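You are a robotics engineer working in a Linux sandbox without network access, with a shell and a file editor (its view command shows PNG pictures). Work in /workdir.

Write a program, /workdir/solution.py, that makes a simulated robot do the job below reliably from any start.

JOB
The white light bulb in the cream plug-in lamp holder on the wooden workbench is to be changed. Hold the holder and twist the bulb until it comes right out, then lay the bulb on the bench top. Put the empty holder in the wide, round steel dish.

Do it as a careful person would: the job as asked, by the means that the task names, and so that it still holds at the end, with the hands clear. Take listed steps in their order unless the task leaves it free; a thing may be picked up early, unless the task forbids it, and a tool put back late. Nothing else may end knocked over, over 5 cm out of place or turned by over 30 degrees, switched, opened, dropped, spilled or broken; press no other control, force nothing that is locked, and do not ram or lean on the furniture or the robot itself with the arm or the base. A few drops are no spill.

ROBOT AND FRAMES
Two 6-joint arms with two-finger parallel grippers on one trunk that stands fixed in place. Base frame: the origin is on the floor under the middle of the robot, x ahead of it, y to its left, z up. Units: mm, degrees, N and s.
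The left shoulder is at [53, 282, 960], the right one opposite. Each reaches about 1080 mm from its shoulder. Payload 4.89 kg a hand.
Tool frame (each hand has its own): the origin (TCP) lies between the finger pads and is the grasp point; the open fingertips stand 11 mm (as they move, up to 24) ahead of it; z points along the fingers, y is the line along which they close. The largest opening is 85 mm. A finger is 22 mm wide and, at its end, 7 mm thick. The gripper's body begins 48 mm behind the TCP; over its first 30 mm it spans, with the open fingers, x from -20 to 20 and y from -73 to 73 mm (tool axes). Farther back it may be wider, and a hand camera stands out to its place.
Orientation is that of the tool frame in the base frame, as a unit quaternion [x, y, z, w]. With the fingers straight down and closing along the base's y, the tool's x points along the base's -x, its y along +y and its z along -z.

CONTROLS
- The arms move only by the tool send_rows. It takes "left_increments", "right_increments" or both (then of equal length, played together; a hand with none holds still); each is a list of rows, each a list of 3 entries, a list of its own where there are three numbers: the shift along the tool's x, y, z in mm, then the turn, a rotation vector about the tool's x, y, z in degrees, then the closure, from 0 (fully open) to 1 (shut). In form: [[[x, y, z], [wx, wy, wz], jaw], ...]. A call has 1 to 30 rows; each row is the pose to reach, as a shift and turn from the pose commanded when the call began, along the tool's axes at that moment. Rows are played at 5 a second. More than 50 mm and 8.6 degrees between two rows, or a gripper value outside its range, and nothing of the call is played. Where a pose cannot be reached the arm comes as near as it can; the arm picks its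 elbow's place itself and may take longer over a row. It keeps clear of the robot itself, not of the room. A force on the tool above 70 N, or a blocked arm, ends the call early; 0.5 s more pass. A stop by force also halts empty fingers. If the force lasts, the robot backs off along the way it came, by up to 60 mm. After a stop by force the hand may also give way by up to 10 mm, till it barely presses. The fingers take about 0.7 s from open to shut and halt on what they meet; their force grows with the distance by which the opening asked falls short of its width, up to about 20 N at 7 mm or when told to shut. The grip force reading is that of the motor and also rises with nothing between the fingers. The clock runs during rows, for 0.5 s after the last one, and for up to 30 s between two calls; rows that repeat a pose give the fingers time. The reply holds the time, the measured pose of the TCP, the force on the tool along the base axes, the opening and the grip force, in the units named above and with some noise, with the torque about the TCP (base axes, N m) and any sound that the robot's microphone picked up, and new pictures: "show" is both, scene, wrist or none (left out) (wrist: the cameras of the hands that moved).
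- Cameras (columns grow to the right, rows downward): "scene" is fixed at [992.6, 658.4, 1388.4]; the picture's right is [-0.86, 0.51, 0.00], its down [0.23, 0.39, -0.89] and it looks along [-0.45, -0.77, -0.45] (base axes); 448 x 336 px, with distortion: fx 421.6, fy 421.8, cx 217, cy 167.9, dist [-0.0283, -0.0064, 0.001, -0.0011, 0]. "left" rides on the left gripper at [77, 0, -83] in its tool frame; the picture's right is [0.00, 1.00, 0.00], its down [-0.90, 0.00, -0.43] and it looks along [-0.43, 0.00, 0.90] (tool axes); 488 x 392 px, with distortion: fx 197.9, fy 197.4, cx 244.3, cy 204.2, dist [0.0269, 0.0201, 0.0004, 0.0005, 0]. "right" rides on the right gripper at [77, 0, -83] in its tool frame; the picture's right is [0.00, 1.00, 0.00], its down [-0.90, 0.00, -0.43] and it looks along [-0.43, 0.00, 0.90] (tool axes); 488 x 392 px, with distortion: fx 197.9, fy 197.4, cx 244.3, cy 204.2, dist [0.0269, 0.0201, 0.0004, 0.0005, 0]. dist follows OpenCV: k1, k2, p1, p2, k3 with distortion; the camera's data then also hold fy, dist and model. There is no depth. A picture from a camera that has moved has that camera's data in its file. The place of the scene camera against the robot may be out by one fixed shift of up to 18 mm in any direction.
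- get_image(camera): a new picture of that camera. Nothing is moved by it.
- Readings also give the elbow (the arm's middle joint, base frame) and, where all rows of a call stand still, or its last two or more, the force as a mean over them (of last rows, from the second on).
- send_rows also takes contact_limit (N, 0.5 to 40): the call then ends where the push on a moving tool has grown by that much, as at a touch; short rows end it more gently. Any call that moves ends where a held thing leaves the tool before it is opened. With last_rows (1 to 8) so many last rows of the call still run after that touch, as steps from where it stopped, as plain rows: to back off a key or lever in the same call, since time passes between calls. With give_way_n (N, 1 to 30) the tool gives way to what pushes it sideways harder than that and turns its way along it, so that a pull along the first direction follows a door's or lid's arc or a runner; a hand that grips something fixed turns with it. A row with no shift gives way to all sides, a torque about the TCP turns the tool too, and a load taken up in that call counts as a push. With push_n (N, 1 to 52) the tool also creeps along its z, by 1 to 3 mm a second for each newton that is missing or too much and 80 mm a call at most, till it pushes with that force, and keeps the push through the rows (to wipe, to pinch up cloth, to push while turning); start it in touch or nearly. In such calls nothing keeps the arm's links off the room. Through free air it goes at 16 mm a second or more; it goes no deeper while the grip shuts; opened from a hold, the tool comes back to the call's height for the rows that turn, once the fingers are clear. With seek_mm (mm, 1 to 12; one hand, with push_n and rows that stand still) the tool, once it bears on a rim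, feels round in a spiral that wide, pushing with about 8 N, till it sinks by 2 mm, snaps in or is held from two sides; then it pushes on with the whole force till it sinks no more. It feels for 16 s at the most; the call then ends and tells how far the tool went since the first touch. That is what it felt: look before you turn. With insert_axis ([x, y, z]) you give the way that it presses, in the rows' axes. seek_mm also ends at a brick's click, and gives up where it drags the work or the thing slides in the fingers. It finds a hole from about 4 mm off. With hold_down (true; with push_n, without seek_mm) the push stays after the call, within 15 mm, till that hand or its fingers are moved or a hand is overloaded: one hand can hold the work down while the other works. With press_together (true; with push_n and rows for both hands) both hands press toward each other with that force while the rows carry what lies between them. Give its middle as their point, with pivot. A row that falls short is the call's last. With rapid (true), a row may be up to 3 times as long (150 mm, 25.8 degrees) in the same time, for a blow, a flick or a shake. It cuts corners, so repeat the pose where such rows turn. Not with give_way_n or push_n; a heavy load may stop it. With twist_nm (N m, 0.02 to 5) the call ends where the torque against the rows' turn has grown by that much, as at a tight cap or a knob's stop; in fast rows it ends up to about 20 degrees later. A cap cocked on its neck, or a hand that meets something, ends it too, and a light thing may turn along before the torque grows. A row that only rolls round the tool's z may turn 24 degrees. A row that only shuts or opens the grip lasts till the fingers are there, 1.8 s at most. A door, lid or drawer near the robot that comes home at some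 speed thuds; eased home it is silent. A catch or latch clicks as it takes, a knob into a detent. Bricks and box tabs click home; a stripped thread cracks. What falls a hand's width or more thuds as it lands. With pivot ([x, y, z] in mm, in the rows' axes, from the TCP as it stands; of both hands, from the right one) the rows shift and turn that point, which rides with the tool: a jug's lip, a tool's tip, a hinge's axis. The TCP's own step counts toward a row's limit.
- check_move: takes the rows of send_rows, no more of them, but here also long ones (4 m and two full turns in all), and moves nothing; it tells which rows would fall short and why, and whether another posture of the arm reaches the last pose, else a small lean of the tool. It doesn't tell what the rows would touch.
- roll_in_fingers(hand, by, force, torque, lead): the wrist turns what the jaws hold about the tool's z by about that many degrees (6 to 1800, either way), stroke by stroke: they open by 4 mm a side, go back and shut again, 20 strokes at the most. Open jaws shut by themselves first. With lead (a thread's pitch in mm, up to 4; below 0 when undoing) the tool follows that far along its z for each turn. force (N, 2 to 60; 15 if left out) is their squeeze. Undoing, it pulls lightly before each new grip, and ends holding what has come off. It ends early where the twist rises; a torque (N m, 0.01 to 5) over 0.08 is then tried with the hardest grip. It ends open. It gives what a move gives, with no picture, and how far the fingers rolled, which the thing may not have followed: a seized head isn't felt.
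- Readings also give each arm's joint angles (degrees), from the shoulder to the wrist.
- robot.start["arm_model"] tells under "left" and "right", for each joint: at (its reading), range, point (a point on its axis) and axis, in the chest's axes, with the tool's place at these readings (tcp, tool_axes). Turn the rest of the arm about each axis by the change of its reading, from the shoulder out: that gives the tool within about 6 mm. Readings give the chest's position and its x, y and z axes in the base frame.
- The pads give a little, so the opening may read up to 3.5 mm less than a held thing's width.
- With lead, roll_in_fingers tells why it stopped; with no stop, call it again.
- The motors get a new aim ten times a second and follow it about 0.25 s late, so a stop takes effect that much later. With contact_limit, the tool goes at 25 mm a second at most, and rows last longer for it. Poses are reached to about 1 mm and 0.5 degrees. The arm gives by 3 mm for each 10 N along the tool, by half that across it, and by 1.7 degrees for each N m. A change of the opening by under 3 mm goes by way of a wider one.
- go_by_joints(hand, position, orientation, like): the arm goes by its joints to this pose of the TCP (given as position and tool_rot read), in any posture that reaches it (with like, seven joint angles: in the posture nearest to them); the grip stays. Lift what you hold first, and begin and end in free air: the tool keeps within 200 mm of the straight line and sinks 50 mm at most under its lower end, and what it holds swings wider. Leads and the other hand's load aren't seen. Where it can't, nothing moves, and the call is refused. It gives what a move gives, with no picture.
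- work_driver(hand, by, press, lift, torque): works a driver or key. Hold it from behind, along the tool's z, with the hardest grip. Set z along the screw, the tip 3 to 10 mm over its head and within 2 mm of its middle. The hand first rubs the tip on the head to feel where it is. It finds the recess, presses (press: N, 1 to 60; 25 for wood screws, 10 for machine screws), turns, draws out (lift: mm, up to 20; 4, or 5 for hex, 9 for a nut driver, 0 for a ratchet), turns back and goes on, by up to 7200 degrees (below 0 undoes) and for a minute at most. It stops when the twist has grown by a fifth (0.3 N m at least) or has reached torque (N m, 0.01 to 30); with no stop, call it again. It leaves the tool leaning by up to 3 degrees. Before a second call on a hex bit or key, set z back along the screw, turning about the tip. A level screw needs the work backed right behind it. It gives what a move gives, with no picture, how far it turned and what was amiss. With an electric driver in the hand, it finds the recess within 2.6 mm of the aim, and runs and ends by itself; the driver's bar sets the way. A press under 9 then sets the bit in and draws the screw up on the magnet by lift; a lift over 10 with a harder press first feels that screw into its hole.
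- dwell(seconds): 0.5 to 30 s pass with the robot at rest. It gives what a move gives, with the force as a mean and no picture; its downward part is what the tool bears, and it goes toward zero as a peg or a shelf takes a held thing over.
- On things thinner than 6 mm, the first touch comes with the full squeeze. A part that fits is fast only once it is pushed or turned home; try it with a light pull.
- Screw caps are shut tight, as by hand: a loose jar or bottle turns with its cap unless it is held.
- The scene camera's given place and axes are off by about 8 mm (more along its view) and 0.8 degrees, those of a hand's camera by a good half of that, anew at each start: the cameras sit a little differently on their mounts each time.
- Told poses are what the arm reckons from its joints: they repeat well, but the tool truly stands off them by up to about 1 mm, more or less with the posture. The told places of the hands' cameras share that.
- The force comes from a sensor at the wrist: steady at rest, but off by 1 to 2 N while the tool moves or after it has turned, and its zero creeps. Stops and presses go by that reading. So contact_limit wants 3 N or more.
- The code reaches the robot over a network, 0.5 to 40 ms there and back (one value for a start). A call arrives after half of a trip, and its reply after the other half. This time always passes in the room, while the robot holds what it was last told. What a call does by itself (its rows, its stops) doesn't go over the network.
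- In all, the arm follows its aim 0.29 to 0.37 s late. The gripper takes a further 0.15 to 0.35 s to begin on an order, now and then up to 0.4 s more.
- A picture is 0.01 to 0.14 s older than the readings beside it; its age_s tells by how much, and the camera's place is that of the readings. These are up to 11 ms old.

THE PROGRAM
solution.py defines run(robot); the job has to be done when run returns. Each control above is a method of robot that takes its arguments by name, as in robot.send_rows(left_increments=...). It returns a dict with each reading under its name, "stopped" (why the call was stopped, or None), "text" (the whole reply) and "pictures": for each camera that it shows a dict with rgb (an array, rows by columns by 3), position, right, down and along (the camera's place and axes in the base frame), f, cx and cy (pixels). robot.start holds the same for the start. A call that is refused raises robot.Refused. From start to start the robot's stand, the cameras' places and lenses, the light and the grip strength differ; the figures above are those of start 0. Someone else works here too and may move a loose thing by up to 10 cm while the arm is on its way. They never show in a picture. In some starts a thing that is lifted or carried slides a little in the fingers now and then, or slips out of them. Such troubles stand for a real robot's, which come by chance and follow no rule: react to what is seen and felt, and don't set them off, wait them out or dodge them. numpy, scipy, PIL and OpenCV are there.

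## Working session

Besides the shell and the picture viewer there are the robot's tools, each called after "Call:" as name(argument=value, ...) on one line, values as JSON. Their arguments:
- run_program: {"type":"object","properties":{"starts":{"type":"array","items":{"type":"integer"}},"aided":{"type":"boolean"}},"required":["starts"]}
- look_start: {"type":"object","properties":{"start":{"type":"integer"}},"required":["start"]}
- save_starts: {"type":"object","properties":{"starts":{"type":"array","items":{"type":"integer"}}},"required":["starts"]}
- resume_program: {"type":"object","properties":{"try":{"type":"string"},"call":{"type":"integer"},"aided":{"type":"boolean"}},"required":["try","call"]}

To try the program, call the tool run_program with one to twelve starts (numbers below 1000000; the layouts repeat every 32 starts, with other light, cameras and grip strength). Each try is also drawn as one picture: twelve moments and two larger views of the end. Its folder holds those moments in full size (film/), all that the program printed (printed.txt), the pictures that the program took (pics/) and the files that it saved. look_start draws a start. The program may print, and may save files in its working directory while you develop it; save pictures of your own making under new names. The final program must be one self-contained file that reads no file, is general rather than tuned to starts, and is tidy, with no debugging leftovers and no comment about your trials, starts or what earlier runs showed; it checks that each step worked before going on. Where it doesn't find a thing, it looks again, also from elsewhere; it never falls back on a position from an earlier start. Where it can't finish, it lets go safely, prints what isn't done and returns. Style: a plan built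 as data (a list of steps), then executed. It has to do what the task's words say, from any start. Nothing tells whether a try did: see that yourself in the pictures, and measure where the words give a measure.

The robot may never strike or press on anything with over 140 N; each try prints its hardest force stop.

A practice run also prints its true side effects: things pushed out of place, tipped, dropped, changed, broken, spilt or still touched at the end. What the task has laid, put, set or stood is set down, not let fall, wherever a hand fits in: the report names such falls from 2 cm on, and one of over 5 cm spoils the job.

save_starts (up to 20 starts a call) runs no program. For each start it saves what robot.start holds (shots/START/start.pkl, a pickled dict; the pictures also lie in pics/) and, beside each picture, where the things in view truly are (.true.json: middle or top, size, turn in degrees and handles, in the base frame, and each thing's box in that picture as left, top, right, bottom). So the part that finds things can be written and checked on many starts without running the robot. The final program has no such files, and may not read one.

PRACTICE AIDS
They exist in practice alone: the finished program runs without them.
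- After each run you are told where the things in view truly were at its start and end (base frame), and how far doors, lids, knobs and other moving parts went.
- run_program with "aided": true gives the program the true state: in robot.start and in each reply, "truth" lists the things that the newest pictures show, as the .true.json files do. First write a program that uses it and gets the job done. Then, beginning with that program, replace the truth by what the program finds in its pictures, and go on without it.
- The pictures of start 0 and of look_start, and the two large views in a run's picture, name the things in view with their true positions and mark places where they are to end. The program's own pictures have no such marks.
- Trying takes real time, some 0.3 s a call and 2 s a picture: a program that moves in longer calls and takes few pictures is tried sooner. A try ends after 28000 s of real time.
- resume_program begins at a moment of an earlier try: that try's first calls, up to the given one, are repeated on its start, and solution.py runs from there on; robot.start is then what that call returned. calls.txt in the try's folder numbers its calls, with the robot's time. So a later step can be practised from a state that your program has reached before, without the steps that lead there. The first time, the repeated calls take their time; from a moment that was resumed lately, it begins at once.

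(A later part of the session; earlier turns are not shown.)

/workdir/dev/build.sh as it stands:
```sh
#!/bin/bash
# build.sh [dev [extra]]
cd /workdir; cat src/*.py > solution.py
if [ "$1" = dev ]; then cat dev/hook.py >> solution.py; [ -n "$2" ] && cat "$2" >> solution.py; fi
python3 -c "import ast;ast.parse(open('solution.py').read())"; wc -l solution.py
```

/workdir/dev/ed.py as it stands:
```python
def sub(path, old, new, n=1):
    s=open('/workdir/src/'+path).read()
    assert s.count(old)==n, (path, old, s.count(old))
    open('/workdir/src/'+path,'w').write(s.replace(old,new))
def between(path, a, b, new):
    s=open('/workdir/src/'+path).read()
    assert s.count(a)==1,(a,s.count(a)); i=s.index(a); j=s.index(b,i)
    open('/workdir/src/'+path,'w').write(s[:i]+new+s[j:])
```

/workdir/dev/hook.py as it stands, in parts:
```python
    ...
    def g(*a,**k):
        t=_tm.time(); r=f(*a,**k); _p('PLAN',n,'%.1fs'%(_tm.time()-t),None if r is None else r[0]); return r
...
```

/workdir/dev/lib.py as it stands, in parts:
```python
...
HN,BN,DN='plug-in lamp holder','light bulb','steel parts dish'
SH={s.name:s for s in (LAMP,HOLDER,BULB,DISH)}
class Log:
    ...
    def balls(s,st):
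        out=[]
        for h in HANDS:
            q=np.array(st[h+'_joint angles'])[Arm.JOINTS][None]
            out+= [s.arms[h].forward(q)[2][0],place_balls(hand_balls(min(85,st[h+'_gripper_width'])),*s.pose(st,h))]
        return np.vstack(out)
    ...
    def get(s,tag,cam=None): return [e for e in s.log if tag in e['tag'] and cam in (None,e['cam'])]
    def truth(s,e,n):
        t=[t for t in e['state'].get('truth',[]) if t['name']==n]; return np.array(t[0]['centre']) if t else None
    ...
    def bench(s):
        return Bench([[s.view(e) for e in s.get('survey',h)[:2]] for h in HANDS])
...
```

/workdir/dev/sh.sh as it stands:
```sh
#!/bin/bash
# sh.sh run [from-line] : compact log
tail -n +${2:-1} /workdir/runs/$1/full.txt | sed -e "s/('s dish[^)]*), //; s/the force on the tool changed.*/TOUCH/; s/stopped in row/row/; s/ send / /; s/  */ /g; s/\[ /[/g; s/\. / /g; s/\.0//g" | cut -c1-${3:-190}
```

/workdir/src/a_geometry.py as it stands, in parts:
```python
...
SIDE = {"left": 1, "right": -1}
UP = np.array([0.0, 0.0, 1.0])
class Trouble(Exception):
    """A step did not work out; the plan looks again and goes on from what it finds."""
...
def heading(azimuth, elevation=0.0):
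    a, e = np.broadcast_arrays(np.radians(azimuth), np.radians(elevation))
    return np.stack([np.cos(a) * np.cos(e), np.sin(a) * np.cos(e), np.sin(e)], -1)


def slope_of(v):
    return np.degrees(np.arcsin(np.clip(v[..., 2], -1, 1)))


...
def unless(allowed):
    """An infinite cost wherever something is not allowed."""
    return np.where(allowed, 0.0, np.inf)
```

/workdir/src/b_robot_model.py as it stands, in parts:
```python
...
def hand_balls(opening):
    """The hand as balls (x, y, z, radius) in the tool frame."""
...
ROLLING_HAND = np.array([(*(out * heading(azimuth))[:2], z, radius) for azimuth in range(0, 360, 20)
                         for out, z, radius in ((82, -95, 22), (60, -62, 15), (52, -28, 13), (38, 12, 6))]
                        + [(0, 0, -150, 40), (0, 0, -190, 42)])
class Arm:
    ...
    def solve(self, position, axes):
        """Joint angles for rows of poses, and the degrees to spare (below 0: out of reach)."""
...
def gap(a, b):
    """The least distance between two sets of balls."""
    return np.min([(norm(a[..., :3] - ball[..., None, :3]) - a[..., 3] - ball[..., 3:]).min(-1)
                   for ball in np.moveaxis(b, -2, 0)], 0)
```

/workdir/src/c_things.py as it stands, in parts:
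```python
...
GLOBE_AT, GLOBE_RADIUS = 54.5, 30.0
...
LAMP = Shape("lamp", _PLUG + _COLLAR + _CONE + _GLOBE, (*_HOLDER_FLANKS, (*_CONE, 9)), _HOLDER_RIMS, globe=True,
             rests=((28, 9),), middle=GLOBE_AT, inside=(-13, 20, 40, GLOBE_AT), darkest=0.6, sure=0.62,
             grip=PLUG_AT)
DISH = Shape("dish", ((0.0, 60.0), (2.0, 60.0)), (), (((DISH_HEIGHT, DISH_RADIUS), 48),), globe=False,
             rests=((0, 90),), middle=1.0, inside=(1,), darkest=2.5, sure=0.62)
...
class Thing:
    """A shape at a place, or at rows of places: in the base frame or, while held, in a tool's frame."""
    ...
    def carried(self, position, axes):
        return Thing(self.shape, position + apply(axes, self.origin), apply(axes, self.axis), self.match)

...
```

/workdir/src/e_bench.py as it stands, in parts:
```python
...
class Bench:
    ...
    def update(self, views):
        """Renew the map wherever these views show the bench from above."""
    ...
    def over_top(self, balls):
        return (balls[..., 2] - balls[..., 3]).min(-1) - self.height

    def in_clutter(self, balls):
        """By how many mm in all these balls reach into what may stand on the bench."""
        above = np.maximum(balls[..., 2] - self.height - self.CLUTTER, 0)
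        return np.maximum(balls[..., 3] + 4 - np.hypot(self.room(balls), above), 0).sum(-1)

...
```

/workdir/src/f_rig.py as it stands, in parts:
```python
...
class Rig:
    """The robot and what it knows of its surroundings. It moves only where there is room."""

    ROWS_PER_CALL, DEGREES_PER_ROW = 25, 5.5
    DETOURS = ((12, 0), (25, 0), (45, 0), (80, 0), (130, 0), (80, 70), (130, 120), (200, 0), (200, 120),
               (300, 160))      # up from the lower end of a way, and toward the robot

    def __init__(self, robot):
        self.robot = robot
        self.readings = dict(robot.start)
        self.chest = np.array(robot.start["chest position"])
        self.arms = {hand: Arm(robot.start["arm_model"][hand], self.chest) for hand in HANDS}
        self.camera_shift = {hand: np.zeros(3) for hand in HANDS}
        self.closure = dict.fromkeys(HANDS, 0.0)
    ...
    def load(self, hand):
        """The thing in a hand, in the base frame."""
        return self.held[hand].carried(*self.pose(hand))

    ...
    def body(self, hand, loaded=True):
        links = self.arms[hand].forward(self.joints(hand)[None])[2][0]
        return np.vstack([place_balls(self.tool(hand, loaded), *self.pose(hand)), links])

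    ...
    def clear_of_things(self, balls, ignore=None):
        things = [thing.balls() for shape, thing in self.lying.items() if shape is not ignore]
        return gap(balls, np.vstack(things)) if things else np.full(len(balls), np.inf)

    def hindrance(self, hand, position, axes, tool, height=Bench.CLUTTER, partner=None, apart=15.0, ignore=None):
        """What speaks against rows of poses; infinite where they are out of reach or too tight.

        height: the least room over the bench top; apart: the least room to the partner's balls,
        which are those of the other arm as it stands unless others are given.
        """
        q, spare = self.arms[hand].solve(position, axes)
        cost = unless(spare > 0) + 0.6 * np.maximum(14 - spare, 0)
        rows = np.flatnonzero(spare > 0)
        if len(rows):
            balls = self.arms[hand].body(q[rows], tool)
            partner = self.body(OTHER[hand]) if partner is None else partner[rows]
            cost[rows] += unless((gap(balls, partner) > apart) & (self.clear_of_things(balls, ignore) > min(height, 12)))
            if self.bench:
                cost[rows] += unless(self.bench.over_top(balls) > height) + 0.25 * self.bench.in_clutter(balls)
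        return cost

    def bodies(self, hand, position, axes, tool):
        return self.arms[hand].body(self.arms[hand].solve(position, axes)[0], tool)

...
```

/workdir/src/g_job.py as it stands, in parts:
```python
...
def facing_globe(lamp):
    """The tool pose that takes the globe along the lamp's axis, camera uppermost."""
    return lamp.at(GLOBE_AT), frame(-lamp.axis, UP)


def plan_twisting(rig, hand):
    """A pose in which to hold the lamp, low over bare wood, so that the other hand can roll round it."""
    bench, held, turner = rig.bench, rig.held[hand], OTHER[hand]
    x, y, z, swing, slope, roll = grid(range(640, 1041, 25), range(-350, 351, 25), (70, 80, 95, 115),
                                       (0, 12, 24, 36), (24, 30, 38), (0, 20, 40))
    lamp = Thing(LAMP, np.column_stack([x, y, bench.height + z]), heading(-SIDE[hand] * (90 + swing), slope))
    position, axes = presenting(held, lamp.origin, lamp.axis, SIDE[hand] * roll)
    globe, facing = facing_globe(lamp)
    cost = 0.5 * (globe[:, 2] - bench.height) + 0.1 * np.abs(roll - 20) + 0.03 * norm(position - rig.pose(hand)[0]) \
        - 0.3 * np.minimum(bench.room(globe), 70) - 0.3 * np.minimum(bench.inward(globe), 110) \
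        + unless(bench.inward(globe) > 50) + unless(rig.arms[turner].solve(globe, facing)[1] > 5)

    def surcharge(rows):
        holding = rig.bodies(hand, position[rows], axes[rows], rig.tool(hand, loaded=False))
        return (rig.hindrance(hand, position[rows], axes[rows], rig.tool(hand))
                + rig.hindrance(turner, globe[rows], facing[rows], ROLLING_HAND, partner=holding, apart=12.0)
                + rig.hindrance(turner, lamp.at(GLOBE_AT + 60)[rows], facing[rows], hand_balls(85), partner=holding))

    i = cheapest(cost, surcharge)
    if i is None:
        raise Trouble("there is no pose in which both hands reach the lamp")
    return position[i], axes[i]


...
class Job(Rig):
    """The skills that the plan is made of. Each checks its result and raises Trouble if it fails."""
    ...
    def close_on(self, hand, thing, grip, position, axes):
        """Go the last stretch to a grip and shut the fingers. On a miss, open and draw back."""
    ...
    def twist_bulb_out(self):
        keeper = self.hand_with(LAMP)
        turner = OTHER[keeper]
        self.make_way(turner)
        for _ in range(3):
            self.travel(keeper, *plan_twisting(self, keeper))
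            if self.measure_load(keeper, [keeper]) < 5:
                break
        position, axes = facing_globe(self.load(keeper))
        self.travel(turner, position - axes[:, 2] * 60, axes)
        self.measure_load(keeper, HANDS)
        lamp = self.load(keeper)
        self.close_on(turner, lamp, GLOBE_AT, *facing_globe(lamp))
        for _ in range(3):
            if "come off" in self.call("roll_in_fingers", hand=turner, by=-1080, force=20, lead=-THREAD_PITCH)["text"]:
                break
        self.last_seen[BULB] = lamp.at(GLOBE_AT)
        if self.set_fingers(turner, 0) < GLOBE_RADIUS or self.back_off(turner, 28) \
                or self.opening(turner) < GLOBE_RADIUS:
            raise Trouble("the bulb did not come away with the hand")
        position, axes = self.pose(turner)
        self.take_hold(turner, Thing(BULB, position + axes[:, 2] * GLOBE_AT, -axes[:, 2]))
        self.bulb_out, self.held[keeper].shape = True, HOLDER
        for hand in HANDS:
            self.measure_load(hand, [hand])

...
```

Call:
run_program(starts=[14,15,16,17,18,19], aided=true)

```text
start 14: the program ran to its end; ended at 199 s after 72 calls; force stops 0; side effects: none; picture: runs/012_start14/film.png
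truly, at the start (base frame, mm): plug-in lamp holder middle [923.0, 133.0, 901.0], turned 56.0 degrees; steel parts dish middle [880.0, -200.0, 901.0], turned 0.0 degrees; order card middle [793.0, -350.0, 880.0], turned -96.0 degrees
truly, at the end (base frame, mm): plug-in lamp holder middle [882.0, -197.0, 912.0], turned 87.0 degrees; steel parts dish middle [880.0, -200.0, 901.0], turned 0.0 degrees; order card middle [793.0, -350.0, 880.0], turned -96.0 degrees; order card middle [818.0, -510.0, 880.0], turned -86.0 degrees; sanding block middle [848.0, 510.0, 895.0], turned -20.0 degrees; light bulb middle [815.0, 211.0, 905.0], turned 125.0 degrees; rubber stamp middle [948.0, -510.0, 919.0], turned -85.0 degrees; ink pad middle [948.0, -380.0, 888.0], turned 0.0 degrees; bare pine moulding middle [963.0, 350.0, 888.0], turned 90.0 degrees; vice jaw middle [733.0, 770.0, 950.0], slid to -0.0 (shut 0.0, open 80.0); vice screw bar middle [658.0, 770.0, 926.0], turned to -0.0 degrees (shut 0.0, open 200.0)
truly, parts that move: parcel scale tare button slides from 0 (shut) to 2 (open) mm: -0 at the start, -0 to -0 on the way, -0 at the end; glass cleaner trigger turns from 0 (shut) to 20 (open) degrees: -0 at the start, -0 to -0 on the way, -0 at the end; vice jaw slides from 0 (shut) to 80 (open) mm: -0 at the start, -0 to -0 on the way, -0 at the end; vice screw bar turns from 0 (shut) to 200 (open) degrees: -0 at the start, -0 to -0 on the way, -0 at the end
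Done: the bulb lies on the bench top and the empty holder is in the dish.

start 15: the program ran to its end; ended at 201 s after 72 calls; force stops 0; side effects: none; picture: runs/012_start15/film.png
truly, at the start (base frame, mm): plug-in lamp holder middle [973.0, 133.0, 901.0], turned 56.0 degrees; steel parts dish middle [930.0, -200.0, 901.0], turned 0.0 degrees; pencil middle [823.0, 30.0, 884.0], turned -82.0 degrees; sanding block middle [898.0, 510.0, 895.0], turned -20.0 degrees
truly, at the end (base frame, mm): plug-in lamp holder middle [932.0, -201.0, 912.0], turned 96.0 degrees; steel parts dish middle [930.0, -200.0, 901.0], turned 0.0 degrees; order card middle [843.0, -350.0, 880.0], turned -96.0 degrees; order card middle [868.0, -510.0, 880.0], turned -86.0 degrees; light bulb middle [870.0, 210.0, 905.0], turned 50.0 degrees; rubber stamp middle [998.0, -510.0, 919.0], turned -85.0 degrees; ink pad middle [998.0, -380.0, 888.0], turned 0.0 degrees; bare pine moulding middle [1013.0, 350.0, 888.0], turned 90.0 degrees
truly, parts that move: glass cleaner trigger turns from 0 (shut) to 20 (open) degrees: -0 at the start, -0 to -0 on the way, -0 at the end; vice jaw slides from 0 (shut) to 80 (open) mm: -0 at the start, -0 to -0 on the way, -0 at the end; vice screw bar turns from 0 (shut) to 200 (open) degrees: -0 at the start, -0 to -0 on the way, -0 at the end; parcel scale tare button slides from 0 (shut) to 2 (open) mm: -0 at the start, -0 to -0 on the way, -0 at the end
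Done: the bulb lies on the bench top and the empty holder is in the dish.

start 16: the program ran to its end; ended at 251 s after 88 calls; force stops 0; side effects: none; picture: runs/012_start16/film.png
truly, at the start (base frame, mm): plug-in lamp holder middle [923.0, 133.0, 901.0], turned 56.0 degrees; steel parts dish middle [880.0, -200.0, 901.0], turned 0.0 degrees
truly, at the end (base frame, mm): plug-in lamp holder middle [881.0, -197.0, 912.0], turned 92.0 degrees; steel parts dish middle [880.0, -200.0, 901.0], turned 0.0 degrees; order card middle [793.0, -350.0, 880.0], turned -96.0 degrees; order card middle [818.0, -510.0, 880.0], turned -86.0 degrees; light bulb middle [819.0, 208.0, 905.0], turned 139.0 degrees; ink pad middle [948.0, -380.0, 888.0], turned 0.0 degrees; rubber stamp middle [948.0, -510.0, 919.0], turned -85.0 degrees; bare pine moulding middle [963.0, 350.0, 888.0], turned 90.0 degrees
truly, parts that move: glass cleaner trigger turns from 0 (shut) to 20 (open) degrees: -0 at the start, -0 to -0 on the way, -0 at the end; parcel scale tare button slides from 0 (shut) to 2 (open) mm: -0 at the start, -0 to -0 on the way, -0 at the end; vice screw bar turns from 0 (shut) to 200 (open) degrees: -0 at the start, -0 to -0 on the way, -0 at the end; vice jaw slides from 0 (shut) to 80 (open) mm: -0 at the start, -0 to -0 on the way, -0 at the end
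take the lamp by its holder: the lamp is gone from the left hand
recover: the left hand was stopped: stopped in row 1 (left hand): the held thing left the tool; the commanded pose is now the measured one
Done: the bulb lies on the bench top and the empty holder is in the dish.

start 17: the program ran to its end; ended at 203 s after 73 calls; force stops 0; side effects: none; picture: runs/012_start17/film.png
truly, at the start (base frame, mm): plug-in lamp holder middle [973.0, 133.0, 901.0], turned 56.0 degrees; steel parts dish middle [930.0, -200.0, 901.0], turned 0.0 degrees; order card middle [843.0, -350.0, 880.0], turned -96.0 degrees
truly, at the end (base frame, mm): plug-in lamp holder middle [931.0, -201.0, 912.0], turned 97.0 degrees; steel parts dish middle [930.0, -200.0, 901.0], turned 0.0 degrees; order card middle [843.0, -350.0, 880.0], turned -96.0 degrees; order card middle [868.0, -510.0, 880.0], turned -86.0 degrees; light bulb middle [869.0, 215.0, 905.0], turned 51.0 degrees; ink pad middle [998.0, -380.0, 888.0], turned 0.0 degrees; rubber stamp middle [998.0, -510.0, 919.0], turned -85.0 degrees; bare pine moulding middle [1013.0, 350.0, 888.0], turned 90.0 degrees
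truly, parts that move: vice jaw slides from 0 (shut) to 80 (open) mm: -0 at the start, -0 to -0 on the way, -0 at the end; vice screw bar turns from 0 (shut) to 200 (open) degrees: -0 at the start, -0 to -0 on the way, -0 at the end; glass cleaner trigger turns from 0 (shut) to 20 (open) degrees: -0 at the start, -0 to -0 on the way, -0 at the end; parcel scale tare button slides from 0 (shut) to 2 (open) mm: -0 at the start, -0 to -0 on the way, -0 at the end
Done: the bulb lies on the bench top and the empty holder is in the dish.

start 18: the program ran to its end; ended at 198 s after 76 calls; force stops 0; side effects: none; picture: runs/012_start18/film.png
truly, at the start (base frame, mm): plug-in lamp holder middle [923.0, 133.0, 901.0], turned 56.0 degrees; steel parts dish middle [880.0, -200.0, 901.0], turned 0.0 degrees; pencil middle [773.0, 30.0, 884.0], turned -82.0 degrees; sanding block middle [848.0, 510.0, 895.0], turned -20.0 degrees; light bulb middle [924.0, 60.0, 918.0], turned 56.0 degrees
truly, at the end (base frame, mm): plug-in lamp holder middle [881.0, -200.0, 912.0], turned 98.0 degrees; steel parts dish middle [880.0, -200.0, 901.0], turned 0.0 degrees; order card middle [793.0, -350.0, 880.0], turned -96.0 degrees; order card middle [818.0, -510.0, 880.0], turned -86.0 degrees; light bulb middle [818.0, 211.0, 905.0], turned 113.0 degrees; rubber stamp middle [948.0, -510.0, 919.0], turned -85.0 degrees; ink pad middle [948.0, -380.0, 888.0], turned 0.0 degrees; bare pine moulding middle [963.0, 350.0, 888.0], turned 90.0 degrees
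truly, parts that move: glass cleaner trigger turns from 0 (shut) to 20 (open) degrees: -0 at the start, -0 to -0 on the way, -0 at the end; parcel scale tare button slides from 0 (shut) to 2 (open) mm: -0 at the start, -0 to -0 on the way, -0 at the end; vice screw bar turns from 0 (shut) to 200 (open) degrees: -0 at the start, -0 to -0 on the way, -0 at the end; vice jaw slides from 0 (shut) to 80 (open) mm: -0 at the start, -0 to -0 on the way, -0 at the end
Done: the bulb lies on the bench top and the empty holder is in the dish.

start 19: the program ran to its end; ended at 199 s after 72 calls; force stops 0; side effects: none; picture: runs/012_start19/film.png
truly, at the start (base frame, mm): plug-in lamp holder middle [923.0, 133.0, 901.0], turned 56.0 degrees; steel parts dish middle [880.0, -200.0, 901.0], turned 0.0 degrees; pencil middle [773.0, 30.0, 884.0], turned -82.0 degrees; order card middle [793.0, -350.0, 880.0], turned -96.0 degrees; sanding block middle [848.0, 510.0, 895.0], turned -20.0 degrees
truly, at the end (base frame, mm): plug-in lamp holder middle [885.0, -194.0, 912.0], turned 98.0 degrees; steel parts dish middle [884.0, -195.0, 901.0], turned 8.0 degrees; order card middle [793.0, -350.0, 880.0], turned -96.0 degrees; order card middle [818.0, -510.0, 880.0], turned -86.0 degrees; light bulb middle [818.0, 214.0, 905.0], turned 110.0 degrees; ink pad middle [948.0, -380.0, 888.0], turned 0.0 degrees; rubber stamp middle [948.0, -510.0, 919.0], turned -85.0 degrees; bare pine moulding middle [963.0, 350.0, 888.0], turned 90.0 degrees
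truly, parts that move: glass cleaner trigger turns from 0 (shut) to 20 (open) degrees: -0 at the start, -0 to -0 on the way, -0 at the end; parcel scale tare button slides from 0 (shut) to 2 (open) mm: -0 at the start, -0 to -0 on the way, -0 at the end; vice jaw slides from 0 (shut) to 80 (open) mm: -0 at the start, -0 to -0 on the way, -0 at the end; vice screw bar turns from 0 (shut) to 200 (open) degrees: -0 at the start, -0 to -0 on the way, -0 at the end
Done: the bulb lies on the bench top and the empty holder is in the dish.
```

```bash
cd /workdir && n=$(grep -n "STEP put the holder" runs/012_start19/full.txt | head -1 | cut -d: -f1); dev/sh.sh 012_start19 $n 230; echo; grep -o "'s dish', \[[^]]*\]" runs/012_start19/full.txt | uniq -c
```

```text
 139 STEP put the holder in the dish bench 881
 139 PLAN plan_set_down 0.6s None
 145.7 #47 put_holder_in_dish/hand_over/make_way/travel right 21 [677.2 -398.6 1181.2] z [0 0 -10.] w 85.1 q [-11 16 67 82 90 -10.] F [-3.5, -0.4, 0.9] 
 145.7 PLAN plan_hand_over 0.4s [885.5 176.4 964.1]
 150.7 #48 put_holder_in_dish/hand_over/travel left 20 [885.4 176.2 964.7] z [0 -7 -7.] w 32.5 q [-5 51 52 99 43 8.] F [2.1, 1.1, -0.8] 
 150.7 #49 PIC 17 put_holder_in_dish/hand_over/measure_load left [('holder', [875, 165, 957], 85), ('t bulb', [818, 214, 905], 74)]
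 150.7 FIT holder m=0.48 at [877.6 163.6 954.9] az -160 sl 0 err [2.6 -1.4 -2.1]
 150.7 FIT holder m=0.39 at [878.4 162.8 953.7] az -159 sl -1 err [3.4 -2.2 -3.3]
 155.7 #50 put_holder_in_dish/hand_over/travel right 20 [834.3 94 1002.6] z [2 7 -6.] w 61.2 q [15 51 56 136 48 17.] F [-3.6, 2.1, 2.5] 
 155.7 #51 PIC 18 put_holder_in_dish/hand_over/measure_load left [('holder', [875, 165, 957], 85), ('t bulb', [818, 214, 905], 74)]
 155.7 #52 PIC 19 put_holder_in_dish/hand_over/measure_load right [('holder', [875, 165, 957], 85), ('t bulb', [818, 214, 905], 74)]
 155.7 FIT holder m=0.57 at [875.7 164.4 957.2] az -165 sl 5 err [0.7 -0.6 0.2]
 155.7 FIT holder m=0.57 at [875.7 164.4 957.2] az -165 sl 5 err [0.7 -0.6 0.2]
 159.7 #53 put_holder_in_dish/hand_over/close_on/feel right 15 [843.6 150.6 965.6] z [2 7 -7.] w 61.2 q [19 59 46 136 52 27.] F [0, -0.8, -0.5] 
 161.6 #54 put_holder_in_dish/hand_over/close_on/set_fingers right 3 [843.7 150.7 965.8] z [2 7 -7.] w 40.9 q [19 59 46 136 52 27.] F [-0.2, 0, -0.2] 
 163.2 #55 put_holder_in_dish/hand_over/set_fingers left 3 [885.5 176.5 964.6] z [0 -7 -7.] w 54.3 q [-5 51 52 99 43 8.] F [1.6, 1.7, -0.1] 
 166.4 #56 put_holder_in_dish/hand_over/back_off/feel left 13 [884.8 220 1005.6] z [0 -7 -7.] w 54.3 q [-8 50 48 91 44 4.] F [0.2, -0.5, 0] 
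 169.5 #57 put_holder_in_dish/hand_over/make_way/travel left 12 [679.9 400.4 1180.7] z [0 0 -10.] w 85.1 q [-11 16 66 82 90 -11.] F [1.2, -1.7, 0.5] 
 169.5 PLAN plan_set_down 0.8s [850.4 -205.4 931.6]
 175.1 #58 put_holder_in_dish/travel right 21 [849.9 -206 991.3] z [2 0 -10.] w 40.9 q [6 41 58 110 89 -4.] F [-0.5, -2.3, -0.5] 
 175.1 #59 PIC 20 put_holder_in_dish/measure_load right [('holder', [881, -200, 975], 75), ('t bulb', [818, 214, 905], 74)]
 175.1 FIT holder m=0.62 at [880.3 -200.9 976.6] az -170 sl 15 err [-0.7 -0.9 1.6]
 175.1 FIT holder m=0.62 at [880.3 -200.9 976.6] az -170 sl 15 err [-0.7 -0.9 1.6]
 175.1 #60 PIC 21 put_holder_in_dish/still_there right [('holder', [881, -200, 975], 75), ('t bulb', [818, 214, 905], 74)]
 175.1 FIT dish m=0.70 at [884 -195.5 902.6] az 150 sl 89 err [0 -0.5 1.6]
 175.1 PLAN plan_set_down 1.2s [855.7 -200.7 930 ]
 177.9 #61 put_holder_in_dish/travel right 2 [855.8 -200.3 990.3] z [2 0 -10.] w 40.9 q [6 42 56 109 89 -4.] F [-0.2, -3.5, -0.6] 
 177.9 #62 PIC 22 put_holder_in_dish/measure_load right [('holder', [887, -194, 974], 75), ('t bulb', [818, 214, 905], 74)]
 177.9 FIT holder m=0.60 at [886.3 -194.6 975.8] az -170 sl 15 err [-0.7 -0.6 1.8]
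 177.9 FIT holder m=0.56 at [888.5 -194.9 961.3] az -170 sl 30 err [1.5 -0.9 -12.7]
 177.9 #63 PIC 23 put_holder_in_dish/still_there right [('holder', [887, -194, 974], 75), ('t bulb', [818, 214, 905], 74)]
 177.9 FIT dish m=0.70 at [884.2 -195.6 902.5] az 158 sl 89 err [0.2 -0.6 1.5]
 180.4 #64 put_holder_in_dish/lower/feel right 7 [855.9 -200.5 959.3] z [2 0 -10.] w 40.9 q [6 43 60 113 89 -4.] F [-0.2, 0.9, 0.5] 
 183.6 #65 put_holder_in_dish/lower/feel right 17 [856.1 -200.8 932.4] z [2 0 -10.] w 40.9 q [6 44 62 116 89 -4.] F [0.3, -0.8, 1] row 13 (right hand): TOUCH
 185.2 #66 put_holder_in_dish/release/set_fingers right 3 [856.1 -200.8 932.3] z [2 0 -10.] w 59.3 q [6 44 62 116 89 -4.] F [0.6, -0.2, -0.6] 
 188.2 #67 put_holder_in_dish/release/feel right 12 [851 -201 987.5] z [2 0 -10.] w 59.3 q [6 42 58 110 89 -4.] F [-0.3, 0.5, -0.7] 
 190.9 #68 put_holder_in_dish/close_look/travel right 10 [884 -196 1054.6] z [1 -1 -10.] w 59.3 q [8 50 32 90 97 43.] F [0.8, 0.4, -0.5] 
 190.9 #69 PIC 24 put_holder_in_dish/close_look right [('holder', [885, -194, 912], 84), ('t bulb', [818, 214, 905], 74)]
 194.5 #70 put_holder_in_dish/close_look/travel right 14 [885.6 -195.6 1055 ] z [1 1 -10.] w 59.3 q [5 48 37 93 85 -30.] F [-0.8, 0.1, -0.1] 
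 194.5 #71 PIC 25 put_holder_in_dish/close_look right [('holder', [885, -194, 912], 84), ('t bulb', [818, 214, 905], 74)]
 194.5 FIT dish m=0.54 at [883.4 -195.6 903.3] az 117 sl 89 err [-0.6 -0.6 2.3]
 194.5 SEARCH 1.1s holder m=0.69 at [884.3 -194.9 913 ] az -171 sl 8 err [-0.7 -0.9 1 ] | holder m=0.54 at [863.5 -203.2 920.5] az -12 sl -88 err [-21.5 -9.2 8.5] | holder m=0.52 at [876.3 -207.8 900.9] az 5 sl 8 err [-8.7 -13.8 -
 194.5 OK
 194.5 STEP take the hands clear bench 881
 198.9 #72 withdraw/make_way/travel right 12 [678.7 -399.5 1181.4] z [0 -0 -10.] w 85.1 q [-11 16 66 82 90 -11.] F [0.7, -0.3, -0.8] 
 198.9 OK

     12 's dish', [880.0, -200.0, 901.0]
     14 's dish', [884.0, -195.0, 901.0]
```

View /workdir/runs/012_start19/film.png

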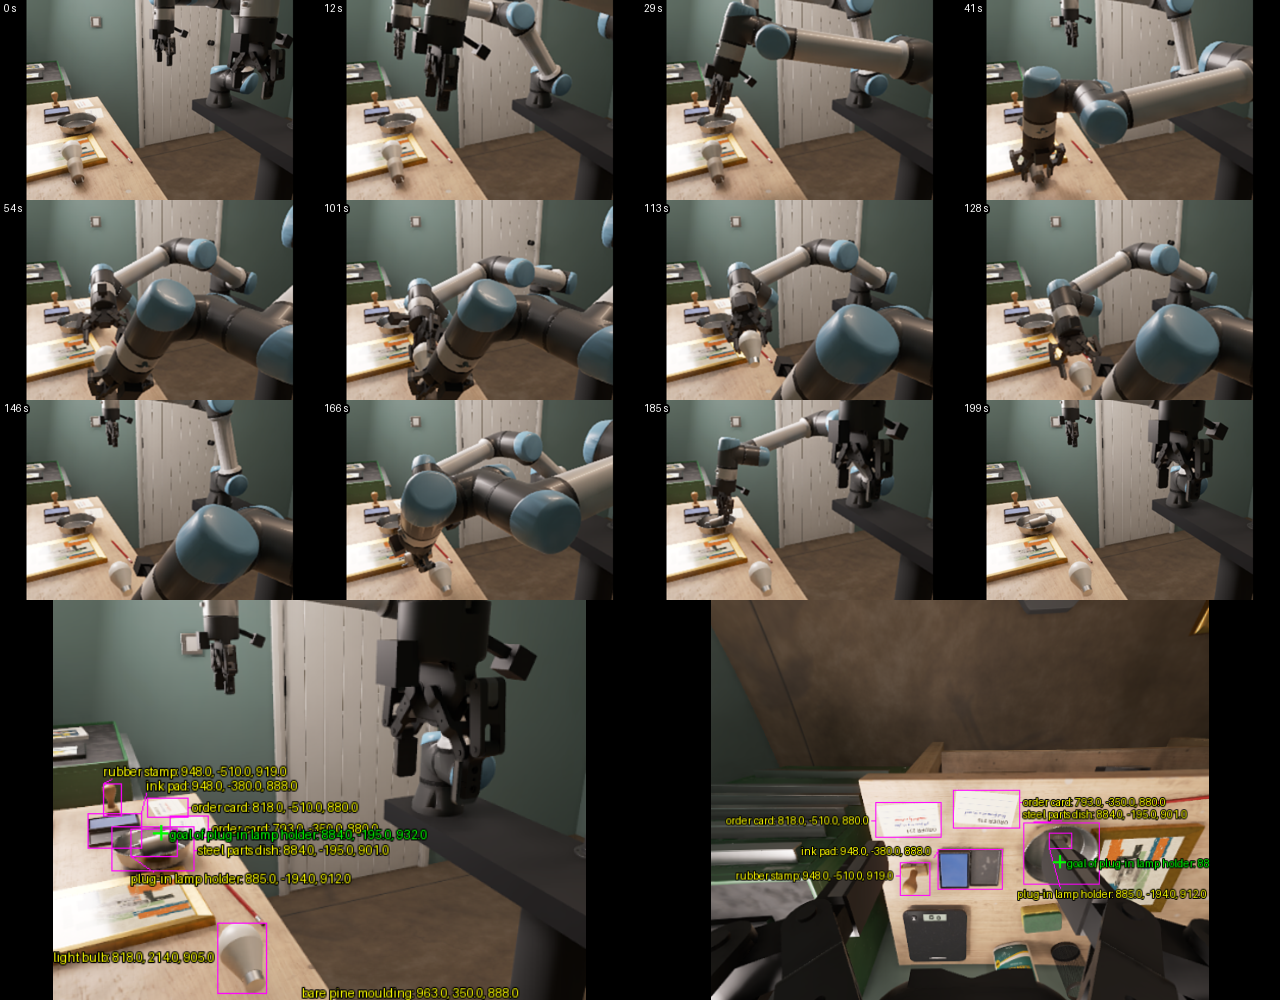

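```bash
cd /workdir && n=$(grep -n "STEP twist" runs/012_start19/full.txt | head -1 | cut -d: -f1); tail -n +$n runs/012_start19/full.txt | head -34 | sed -e "s/the force on the tool changed.*/TOUCH/; s/  */ /g; s/\.0//g" | cut -c1-220; grep -n "SEARCH" runs/012_start19/full.txt | head -3 | cut -c1-200
```

```text
 44.2 STEP twist the bulb right out bench 881
 44.2 PLAN plan_twisting 0.3s [870.9 326.6 950.5]
 47.8 #22 send twist_bulb_out/travel left 12 [871. 326.9 950.5] z [ 2. -5. -9.] w 32.5 q [-12. 41. 71. 121. 60. 74.] F [0, 0.5, -1.1] 
 47.8 #23 PIC 9 twist_bulb_out/measure_load left [('holder', [872, 311, 944], 68), ('s dish', [880, -200, 901], 0), ('t bulb', [859, 243, 972], 68)]
 47.8 FIT lamp m=0.55 at [872.9 310.9 943.7] az -101 sl 23 err [ 0.9 -0.1 -0.3]
 47.8 FIT lamp m=0.55 at [873. 310.9 943.7] az -101 sl 23 err [ 1. -0.1 -0.3]
 54 #24 send twist_bulb_out/travel right 26 [ 844.4 171.6 1007.2] z [ 2. 9. -4.] w 85.1 q [ 17. 63. 45. 156. 36. 144.] F [2.8, 0.9, -2.1] 
 54 #25 PIC 10 twist_bulb_out/measure_load left [('holder', [872, 311, 944], 68), ('s dish', [880, -200, 901], 0), ('t bulb', [859, 243, 972], 68)]
 54 #26 PIC 11 twist_bulb_out/measure_load right [('holder', [873, 311, 944], 68), ('s dish', [880, -200, 901], 0), ('t bulb', [859, 243, 972], 68)]
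 54 FIT lamp m=0.45 at [871.3 313.6 948. ] az -100 sl 20 err [-1.7 2.6 4. ]
 54 FIT lamp m=0.44 at [871.3 313.6 948. ] az -100 sl 20 err [-1.7 2.6 4. ]
 58.1 #27 send twist_bulb_out/close_on/feel right 14 [856.4 226.3 979.8] z [ 2. 9. -3.] w 85.1 q [ 20. 77. 24. 155. 35. 149.] F [0.5, 1.1, -0.4] 
 60.5 #28 send twist_bulb_out/close_on/set_fingers right 3 [856.4 225.9 980.1] z [ 2. 9. -3.] w 59.3 q [ 20. 77. 24. 155. 35. 149.] F [-0.2, -0.2, 0.1] 
 100.5 #29 roll twist_bulb_out right 0 [855.6 210.7 982.1] z [ 2. 9. -3.] w 59.3 q [ 19. 74. 30. 157. 34. -152.] F [-8.1, 0.2, 4.1] it has come off its thread and is still held 
 101.7 #30 send twist_bulb_out/set_fingers right 3 [855.6 210.8 982.2] z [ 2. 9. -3.] w 59.3 q [ 19. 74. 30. 157. 34. -152.] F [-8, 0, 4.3] 
 103.8 #31 send twist_bulb_out/back_off/feel right 7 [851.8 185.1 991.8] z [ 2. 9. -3.] w 59.3 q [ 18. 69. 38. 159. 33. -154.] F [0.2, 0.3, -0.1] 
 103.8 #32 PIC 12 twist_bulb_out/measure_load left [('holder', [872, 310, 945], 70), ('s dish', [884, -195, 901], 0), ('t bulb', [855, 204, 984], 70)]
 103.8 FIT holder m=0.37 at [872.7 312.2 946.4] az -97 sl 13 err [0.7 2.2 1.4]
 103.8 FIT holder m=0.47 at [873.6 311.3 943. ] az -97 sl 13 err [ 1.6 1.3 -2. ]
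 103.8 #33 PIC 13 twist_bulb_out/measure_load right [('holder', [872, 310, 945], 70), ('s dish', [884, -195, 901], 0), ('t bulb', [855, 204, 984], 70)]
 103.8 FIT bulb m=0.43 at [853.7 208.9 983.3] az -99 sl 19 err [-1.3 4.9 -0.7]
 103.8 FIT bulb m=0.42 at [853.7 208.9 983.3] az -99 sl 19 err [-1.3 4.9 -0.7]
 103.8 OK
 103.8 STEP lay the bulb on the bench top bench 881
 106.7 #34 send lay_bulb/make_way/travel left 8 [870.8 450.3 951.3] z [ 2. -5. -8.] w 32.5 q [-21. 42. 67. 113. 58. 64.] F [0.1, 0.4, -0.6] 
 106.7 PLAN plan_set_down 0.1s [816.8 192.4 915.8]
 112.7 #35 send lay_bulb/travel right 26 [ 836. 187.9 1001. ] z [ 1. 9. -4.] w 59.3 q [ 18. 64. 41. 145. 36. -30.] F [2.3, 2.3, -1.9] 
 118.6 #36 send lay_bulb/travel right 26 [ 820.1 191.6 1001.3] z [ 0. 8. -6.] w 59.3 q [ 20. 62. 38. 129. 39. 97.] F [7.7, 0.7, -4.5] 
 120.8 #37 send lay_bulb/travel right 8 [816.5 192.5 975.4] z [-0. 8. -6.] w 59.3 q [ 20. 63. 39. 127. 40. 122.] F [8.1, 0.1, -4.4] 
 120.8 #38 PIC 14 lay_bulb/measure_load right [('holder', [872, 434, 945], 70), ('s dish', [884, -195, 901], 0), ('t bulb', [817, 209, 963], 55)]
 120.8 FIT bulb m=0.56 at [815.9 209.2 964.1] az -90 sl 35 err [-1.1 0.2 1.1]
 120.8 FIT bulb m=0.56 at [815.9 209.2 964.1] az -91 sl 35 err [-1.1 0.2 1.1]
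 123.2 #39 send lay_bulb/lower/feel right 8 [817.1 202.6 946. ] z [-0. 8. -6.] w 59.3 q [ 20. 66. 38. 130. 40. 123.] F [0.2, 0.2, -0.9] 
 126.5 #40 send lay_bulb/lower/feel right 18 [816.6 192.7 918.8] z [ 0. 8. -6.] w 59.3 q [ 20. 66. 41. 133. 40. 122.] F [0, -0.1, -0.3] stopped in row 14 (right hand): TOUCH
12:  11.6 SEARCH 10.1s lamp m=0.68 at [924.  132.9 900.2] az -88 sl 13 err [ 1.  -0.1 -0.8] | lamp m=0.53 at [1017.2   54.5  899.8] az -171 sl 13 err [ 94.2 -78.5  -1.2] | lamp m=0.52 at [ 834.4 -524.
13:  11.6 SEARCH 0.3s dish m=0.76 at [ 880.  -200.5  901.8] az 114 sl 90 err [ 0.  -0.5  0.8] | dish m=0.49 at [980.    2.1 900.1] az 159 sl 90 err [100.  202.1  -0.9] | dish m=0.47 at [972.1 -12.6 90
20:  24.8 SEARCH 2.3s lamp m=0.83 at [923.5 132.8 901.3] az -89 sl 14 err [ 0.5 -0.2  0.3] | lamp m=0.66 at [ 924.6 -214.7  901.6] az 116 sl 16 err [   1.6 -347.7    0.6] | lamp m=0.49 at [1014.3   54
```

```bash
cd /workdir && grep -h "close_on/feel right\|roll twist" runs/012_start1[4-9]/full.txt | grep twist | sed -e "s/  */ /g" | cut -c1-170; cat > dev/t1.py <<'EOF'
exec(open('/workdir/dev/lib.py').read())
L=Log('012_start19'); arm=L.arms['right']
dish=Thing(DISH,np.array([880.,-200,880]),UP)
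for q in ([17,63,45,156,36,144],[20,77,24,155,35,149],[19,74,30,157,34,-152]):
    b=arm.body(np.array([q],float),hand_balls(60))[0]
    print(q,'gap to dish',gap(b[None],dish.balls()), 'links',b[-11:].round().tolist())
EOF
python3 dev/t1.py; sed -n 25,36p runs/012_start19/calls.txt | cut -c1-250; ls runs/012_start19/film
```

```text
 58.7 #27 send twist_bulb_out/close_on/feel right 13 [853.3 223.1 983.3] z [ 2. 9. -4.] w 85.3 q [ 21. 73. 30. 157. 39. 150.] F [-0.3, 0.0, 0.1] 
 101.6 #29 roll twist_bulb_out right 0 [849.3 208.8 986.9] z [ 2. 9. -4.] w 59.2 q [ 20. 70. 36. 158. 39. -151.] F [-3.9, 6.1, 1.7] it has come off its thread and is stil
 60.1 #30 send twist_bulb_out/close_on/feel right 13 [893.9 154.7 984.9] z [ 4. 8. -4.] w 85.1 q [ 17. 67. 41. 165. 47. 156.] F [0.1, -0.3, -0.3] 
 102.2 #32 roll twist_bulb_out right 0 [888.6 143.5 991.3] z [ 4. 8. -4.] w 59.6 q [ 17. 65. 45. 166. 47. -155.] F [1.0, 2.2, -2.6] it has come off its thread and is stil
 97.2 #43 send twist_bulb_out/close_on/feel right 14 [855.5 225.6 981.4] z [ 2. 9. -4.] w 85.1 q [ 21. 74. 29. 156. 39. 150.] F [-0.5, 0.7, 0.6] 
 148.6 #45 roll twist_bulb_out right 0 [851.5 212.4 987.6] z [ 2. 9. -4.] w 59.3 q [ 20. 70. 35. 156. 39. -153.] F [3.3, -3.4, -6.8] it has come off its thread and is sti
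 58.2 #28 send twist_bulb_out/close_on/feel right 13 [895.1 202.9 979.6] z [ 4. 9. -3.] w 85.2 q [ 20. 76. 26. 164. 47. 160.] F [0.4, 0.1, 0.2] 
 100.8 #30 roll twist_bulb_out right 0 [891. 190.4 983.3] z [ 4. 9. -3.] w 59.5 q [ 19. 73. 32. 166. 46. -151.] F [-1.0, 2.1, -3.8] it has come off its thread and is stil
 55.4 #27 send twist_bulb_out/close_on/feel right 13 [854.3 226.5 985.6] z [ 2. 9. -4.] w 85.2 q [ 21. 74. 28. 154. 38. 149.] F [0.3, 0.1, 0.5] 
 96.9 #29 roll twist_bulb_out right 0 [851.7 213. 987.2] z [ 2. 9. -4.] w 59.2 q [ 20. 71. 33. 156. 37. -152.] F [-9.2, 4.6, -9.4] it has come off its thread and is still
 58.1 #27 send twist_bulb_out/close_on/feel right 14 [856.4 226.3 979.8] z [ 2. 9. -3.] w 85.1 q [ 20. 77. 24. 155. 35. 149.] F [0.5, 1.1, -0.4] 
 100.5 #29 roll twist_bulb_out right 0 [855.6 210.7 982.1] z [ 2. 9. -3.] w 59.3 q [ 19. 74. 30. 157. 34. -152.] F [-8.1, 0.2, 4.1] it has come off its thread and is stil
[17, 63, 45, 156, 36, 144] gap to dish [45.7] links [[491.0, -281.0, 1129.0, 45.0], [549.0, -263.0, 1109.0, 45.0], [607.0, -246.0, 1089.0, 45.0], [665.0, -228.0, 1070.0, 45.0], [723.0, -210.0, 1050.0, 45.0], [420.0, -303.0, 1153.0, 75.0], [777.0, -194.0, 1032.0, 68.0], [758.0, -133.0, 1032.0, 48.0], [739.0, -72.0, 1032.0, 70.0], [771.0, -63.0, 1069.0, 48.0], [803.0, -53.0, 1106.0, 65.0]]
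[20, 77, 24, 155, 35, 149] gap to dish [-6.1] links [[519.0, -246.0, 1041.0, 45.0], [578.0, -224.0, 1029.0, 45.0], [636.0, -203.0, 1016.0, 45.0], [695.0, -182.0, 1004.0, 45.0], [754.0, -160.0, 992.0, 45.0], [447.0, -272.0, 1056.0, 75.0], [808.0, -140.0, 981.0, 68.0], [787.0, -81.0, 981.0, 48.0], [765.0, -21.0, 981.0, 70.0], [792.0, -11.0, 1021.0, 48.0], [820.0, -1.0, 1062.0, 65.0]]
[19, 74, 30, 157, 34, -152] gap to dish [-6.3] links [[516.0, -256.0, 1058.0, 45.0], [574.0, -236.0, 1043.0, 45.0], [633.0, -216.0, 1027.0, 45.0], [691.0, -196.0, 1012.0, 45.0], [750.0, -175.0, 997.0, 45.0], [444.0, -281.0, 1077.0, 75.0], [804.0, -157.0, 982.0, 68.0], [783.0, -97.0, 982.0, 48.0], [762.0, -37.0, 982.0, 70.0], [791.0, -27.0, 1022.0, 48.0], [819.0, -17.0, 1062.0, 65.0]]
25 54.0 s get_image
26 54.1 s get_image
27 58.1 s send_rows
28 60.5 s send_rows
29 100.5 s roll_in_fingers
30 101.7 s send_rows
31 103.8 s send_rows
32 103.8 s get_image
33 104.1 s get_image
34 106.7 s send_rows
35 112.7 s send_rows
36 118.6 s send_rows
00_0s.png
01_12s.png
02_29s.png
03_41s.png
04_54s.png
05_101s.png
06_113s.png
07_128s.png
08_146s.png
09_166s.png
10_185s.png
11_199s.png
```

```bash
cd /workdir/dev && python3 - <<'EOF'
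from ed import *
f='f_rig.py'
sub(f,'''                cost[rows] += unless(self.bench.over_top(balls) > height) + 0.25 * self.bench.in_clutter(balls)
''','''                cost[rows] += unless(self.bench.over_top(balls) > height) + 0.25 * self.bench.in_clutter(balls) \\
                    + unless(self.bench.over_top(balls[:, len(tool):]) > self.LINK_ROOM)
''')
sub(f,'''    ROWS_PER_CALL, DEGREES_PER_ROW = 25, 5.5
''','''    ROWS_PER_CALL, DEGREES_PER_ROW = 25, 5.5
    LINK_ROOM = 55.0            # how high the arm's links stay over the bench top, whatever stands on it
''')
f='g_job.py'
sub(f,'''                                       (0, 12, 24, 36), (24, 30, 38), (0, 20, 40))
''','''                                       (0, 12, 24, 36), (26, 30, 34, 38, 44), (0, 20, 40))
''')
sub(f,'''    globe, facing = facing_globe(lamp)
''','''    globe, facing = facing_globe(lamp)
    sagged = facing_globe(Thing(LAMP, lamp.origin - 5 * UP, heading(-SIDE[hand] * (90 + swing), slope - 5)))
''')
sub(f,'''                + rig.hindrance(turner, globe[rows], facing[rows], ROLLING_HAND, partner=holding, apart=12.0)
''','''                + rig.hindrance(turner, globe[rows], facing[rows], ROLLING_HAND, partner=holding, apart=12.0)
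                + rig.hindrance(turner, sagged[0][rows], sagged[1][rows], ROLLING_HAND, 25.0, holding, apart=4.0) / 4
''')
sub(f,'''        lamp = self.load(keeper)
        self.close_on(turner, lamp, GLOBE_AT, *facing_globe(lamp))
''','''        lamp = self.load(keeper)
        position, axes = facing_globe(lamp)
        if np.isinf(self.hindrance(turner, position[None], axes[None], ROLLING_HAND, 20.0,
                                   self.body(keeper, loaded=False)[None], apart=0.0)):
            raise Trouble("the lamp has shifted so that there is no room to twist")
        self.close_on(turner, lamp, GLOBE_AT, position, axes)
''')
EOF
cat > t2.py <<'EOF'
exec(open('/workdir/dev/lib.py').read())
class FakeRobot:
    class Refused(Exception): pass
def rig_at(L,e,bench=None):
    r=FakeRobot(); r.start=L.start; J=Job(r); J.readings.update(e['state']); J.camera_shift=L.shift
    J.bench=bench or L.bench(); 
    for h,(n,o,a) in e['held'].items(): J.held[h]=Thing(SH[n],o,a)
    d=[L.truth(x,DN) for x in L.log if L.truth(x,DN) is not None]
    if d: J.lying[DISH]=Thing(DISH,d[0]-21*UP,UP)
    return J
if __name__=='__main__':
  for run in ('012_start19','012_start15'):
    L=Log(run); e=L.get('twist_bulb_out/measure_load')[0]; J=rig_at(L,e)
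    t=time.time(); p,a=plan_twisting(J,'left'); lamp=J.held['left'].carried(p,a); g,f=facing_globe(lamp)
    b=J.bodies('right',g[None],f[None],ROLLING_HAND)
    print(run,time.time()-t,p,lamp.origin,lamp.axis*10,slope_of(lamp.axis),'globe',g,'links over top',J.bench.over_top(b[:,len(ROLLING_HAND):]),'dish gap',J.clear_of_things(b),J.arms['right'].solve(g[None],f[None]))
EOF
python3 t2.py; cd ..; python3 - <<'EOF'
import json,glob
out={}
for s in range(32):
    for f in glob.glob(f'shots/{s}/**/*.true.json',recursive=True):
        d=json.load(open(f)); 
        T=d if isinstance(d,list) else d.get('things',d.get('truth',[]))
        for t in T:
            if 'holder' in t['name']: out[s]=(t.get('centre') or t.get('middle'))[0]
print(out)
EOF
```

```text
012_start19 1.3166561126708984 [880.9 323.  959.7] [865.  275.  975.5] [-3.5 -7.9  5. ] 30.000000000000004 globe [ 845.8  231.9 1002.8] links over top [94.2] dish gap [81.1] (array([[ 24.1,  65.2,  38.6, 156. ,  54.7, 155.9]]), array([14.1]))
012_start15 1.717252254486084 [930.8 250.3 965.1] [915. 200. 977.] [-3.5 -7.9  5. ] 30.000000000000004 globe [ 895.8  156.9 1004.2] links over top [97.6] dish gap [77.7] (array([[ 18.1,  65.2,  37.8, 152.3,  50. , 151. ]]), array([19.]))
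{0: 873.0, 1: 973.0, 2: 923.0, 3: 873.0, 4: 973.0, 5: 923.0, 6: 873.0, 7: 973.0, 8: 923.0, 9: 873.0, 10: 973.0, 11: 923.0, 12: 873.0, 13: 973.0, 14: 923.0, 15: 973.0, 16: 923.0, 17: 973.0, 18: 923.0, 19: 923.0, 20: 923.0, 21: 923.0, 22: 923.0, 23: 923.0, 24: 923.0, 25: 923.0, 26: 923.0, 27: 923.0, 28: 923.0, 29: 923.0, 30: 923.0, 31: 923.0}
```

```bash
cd /workdir && dev/build.sh dev
```

```text
1454 solution.py
```

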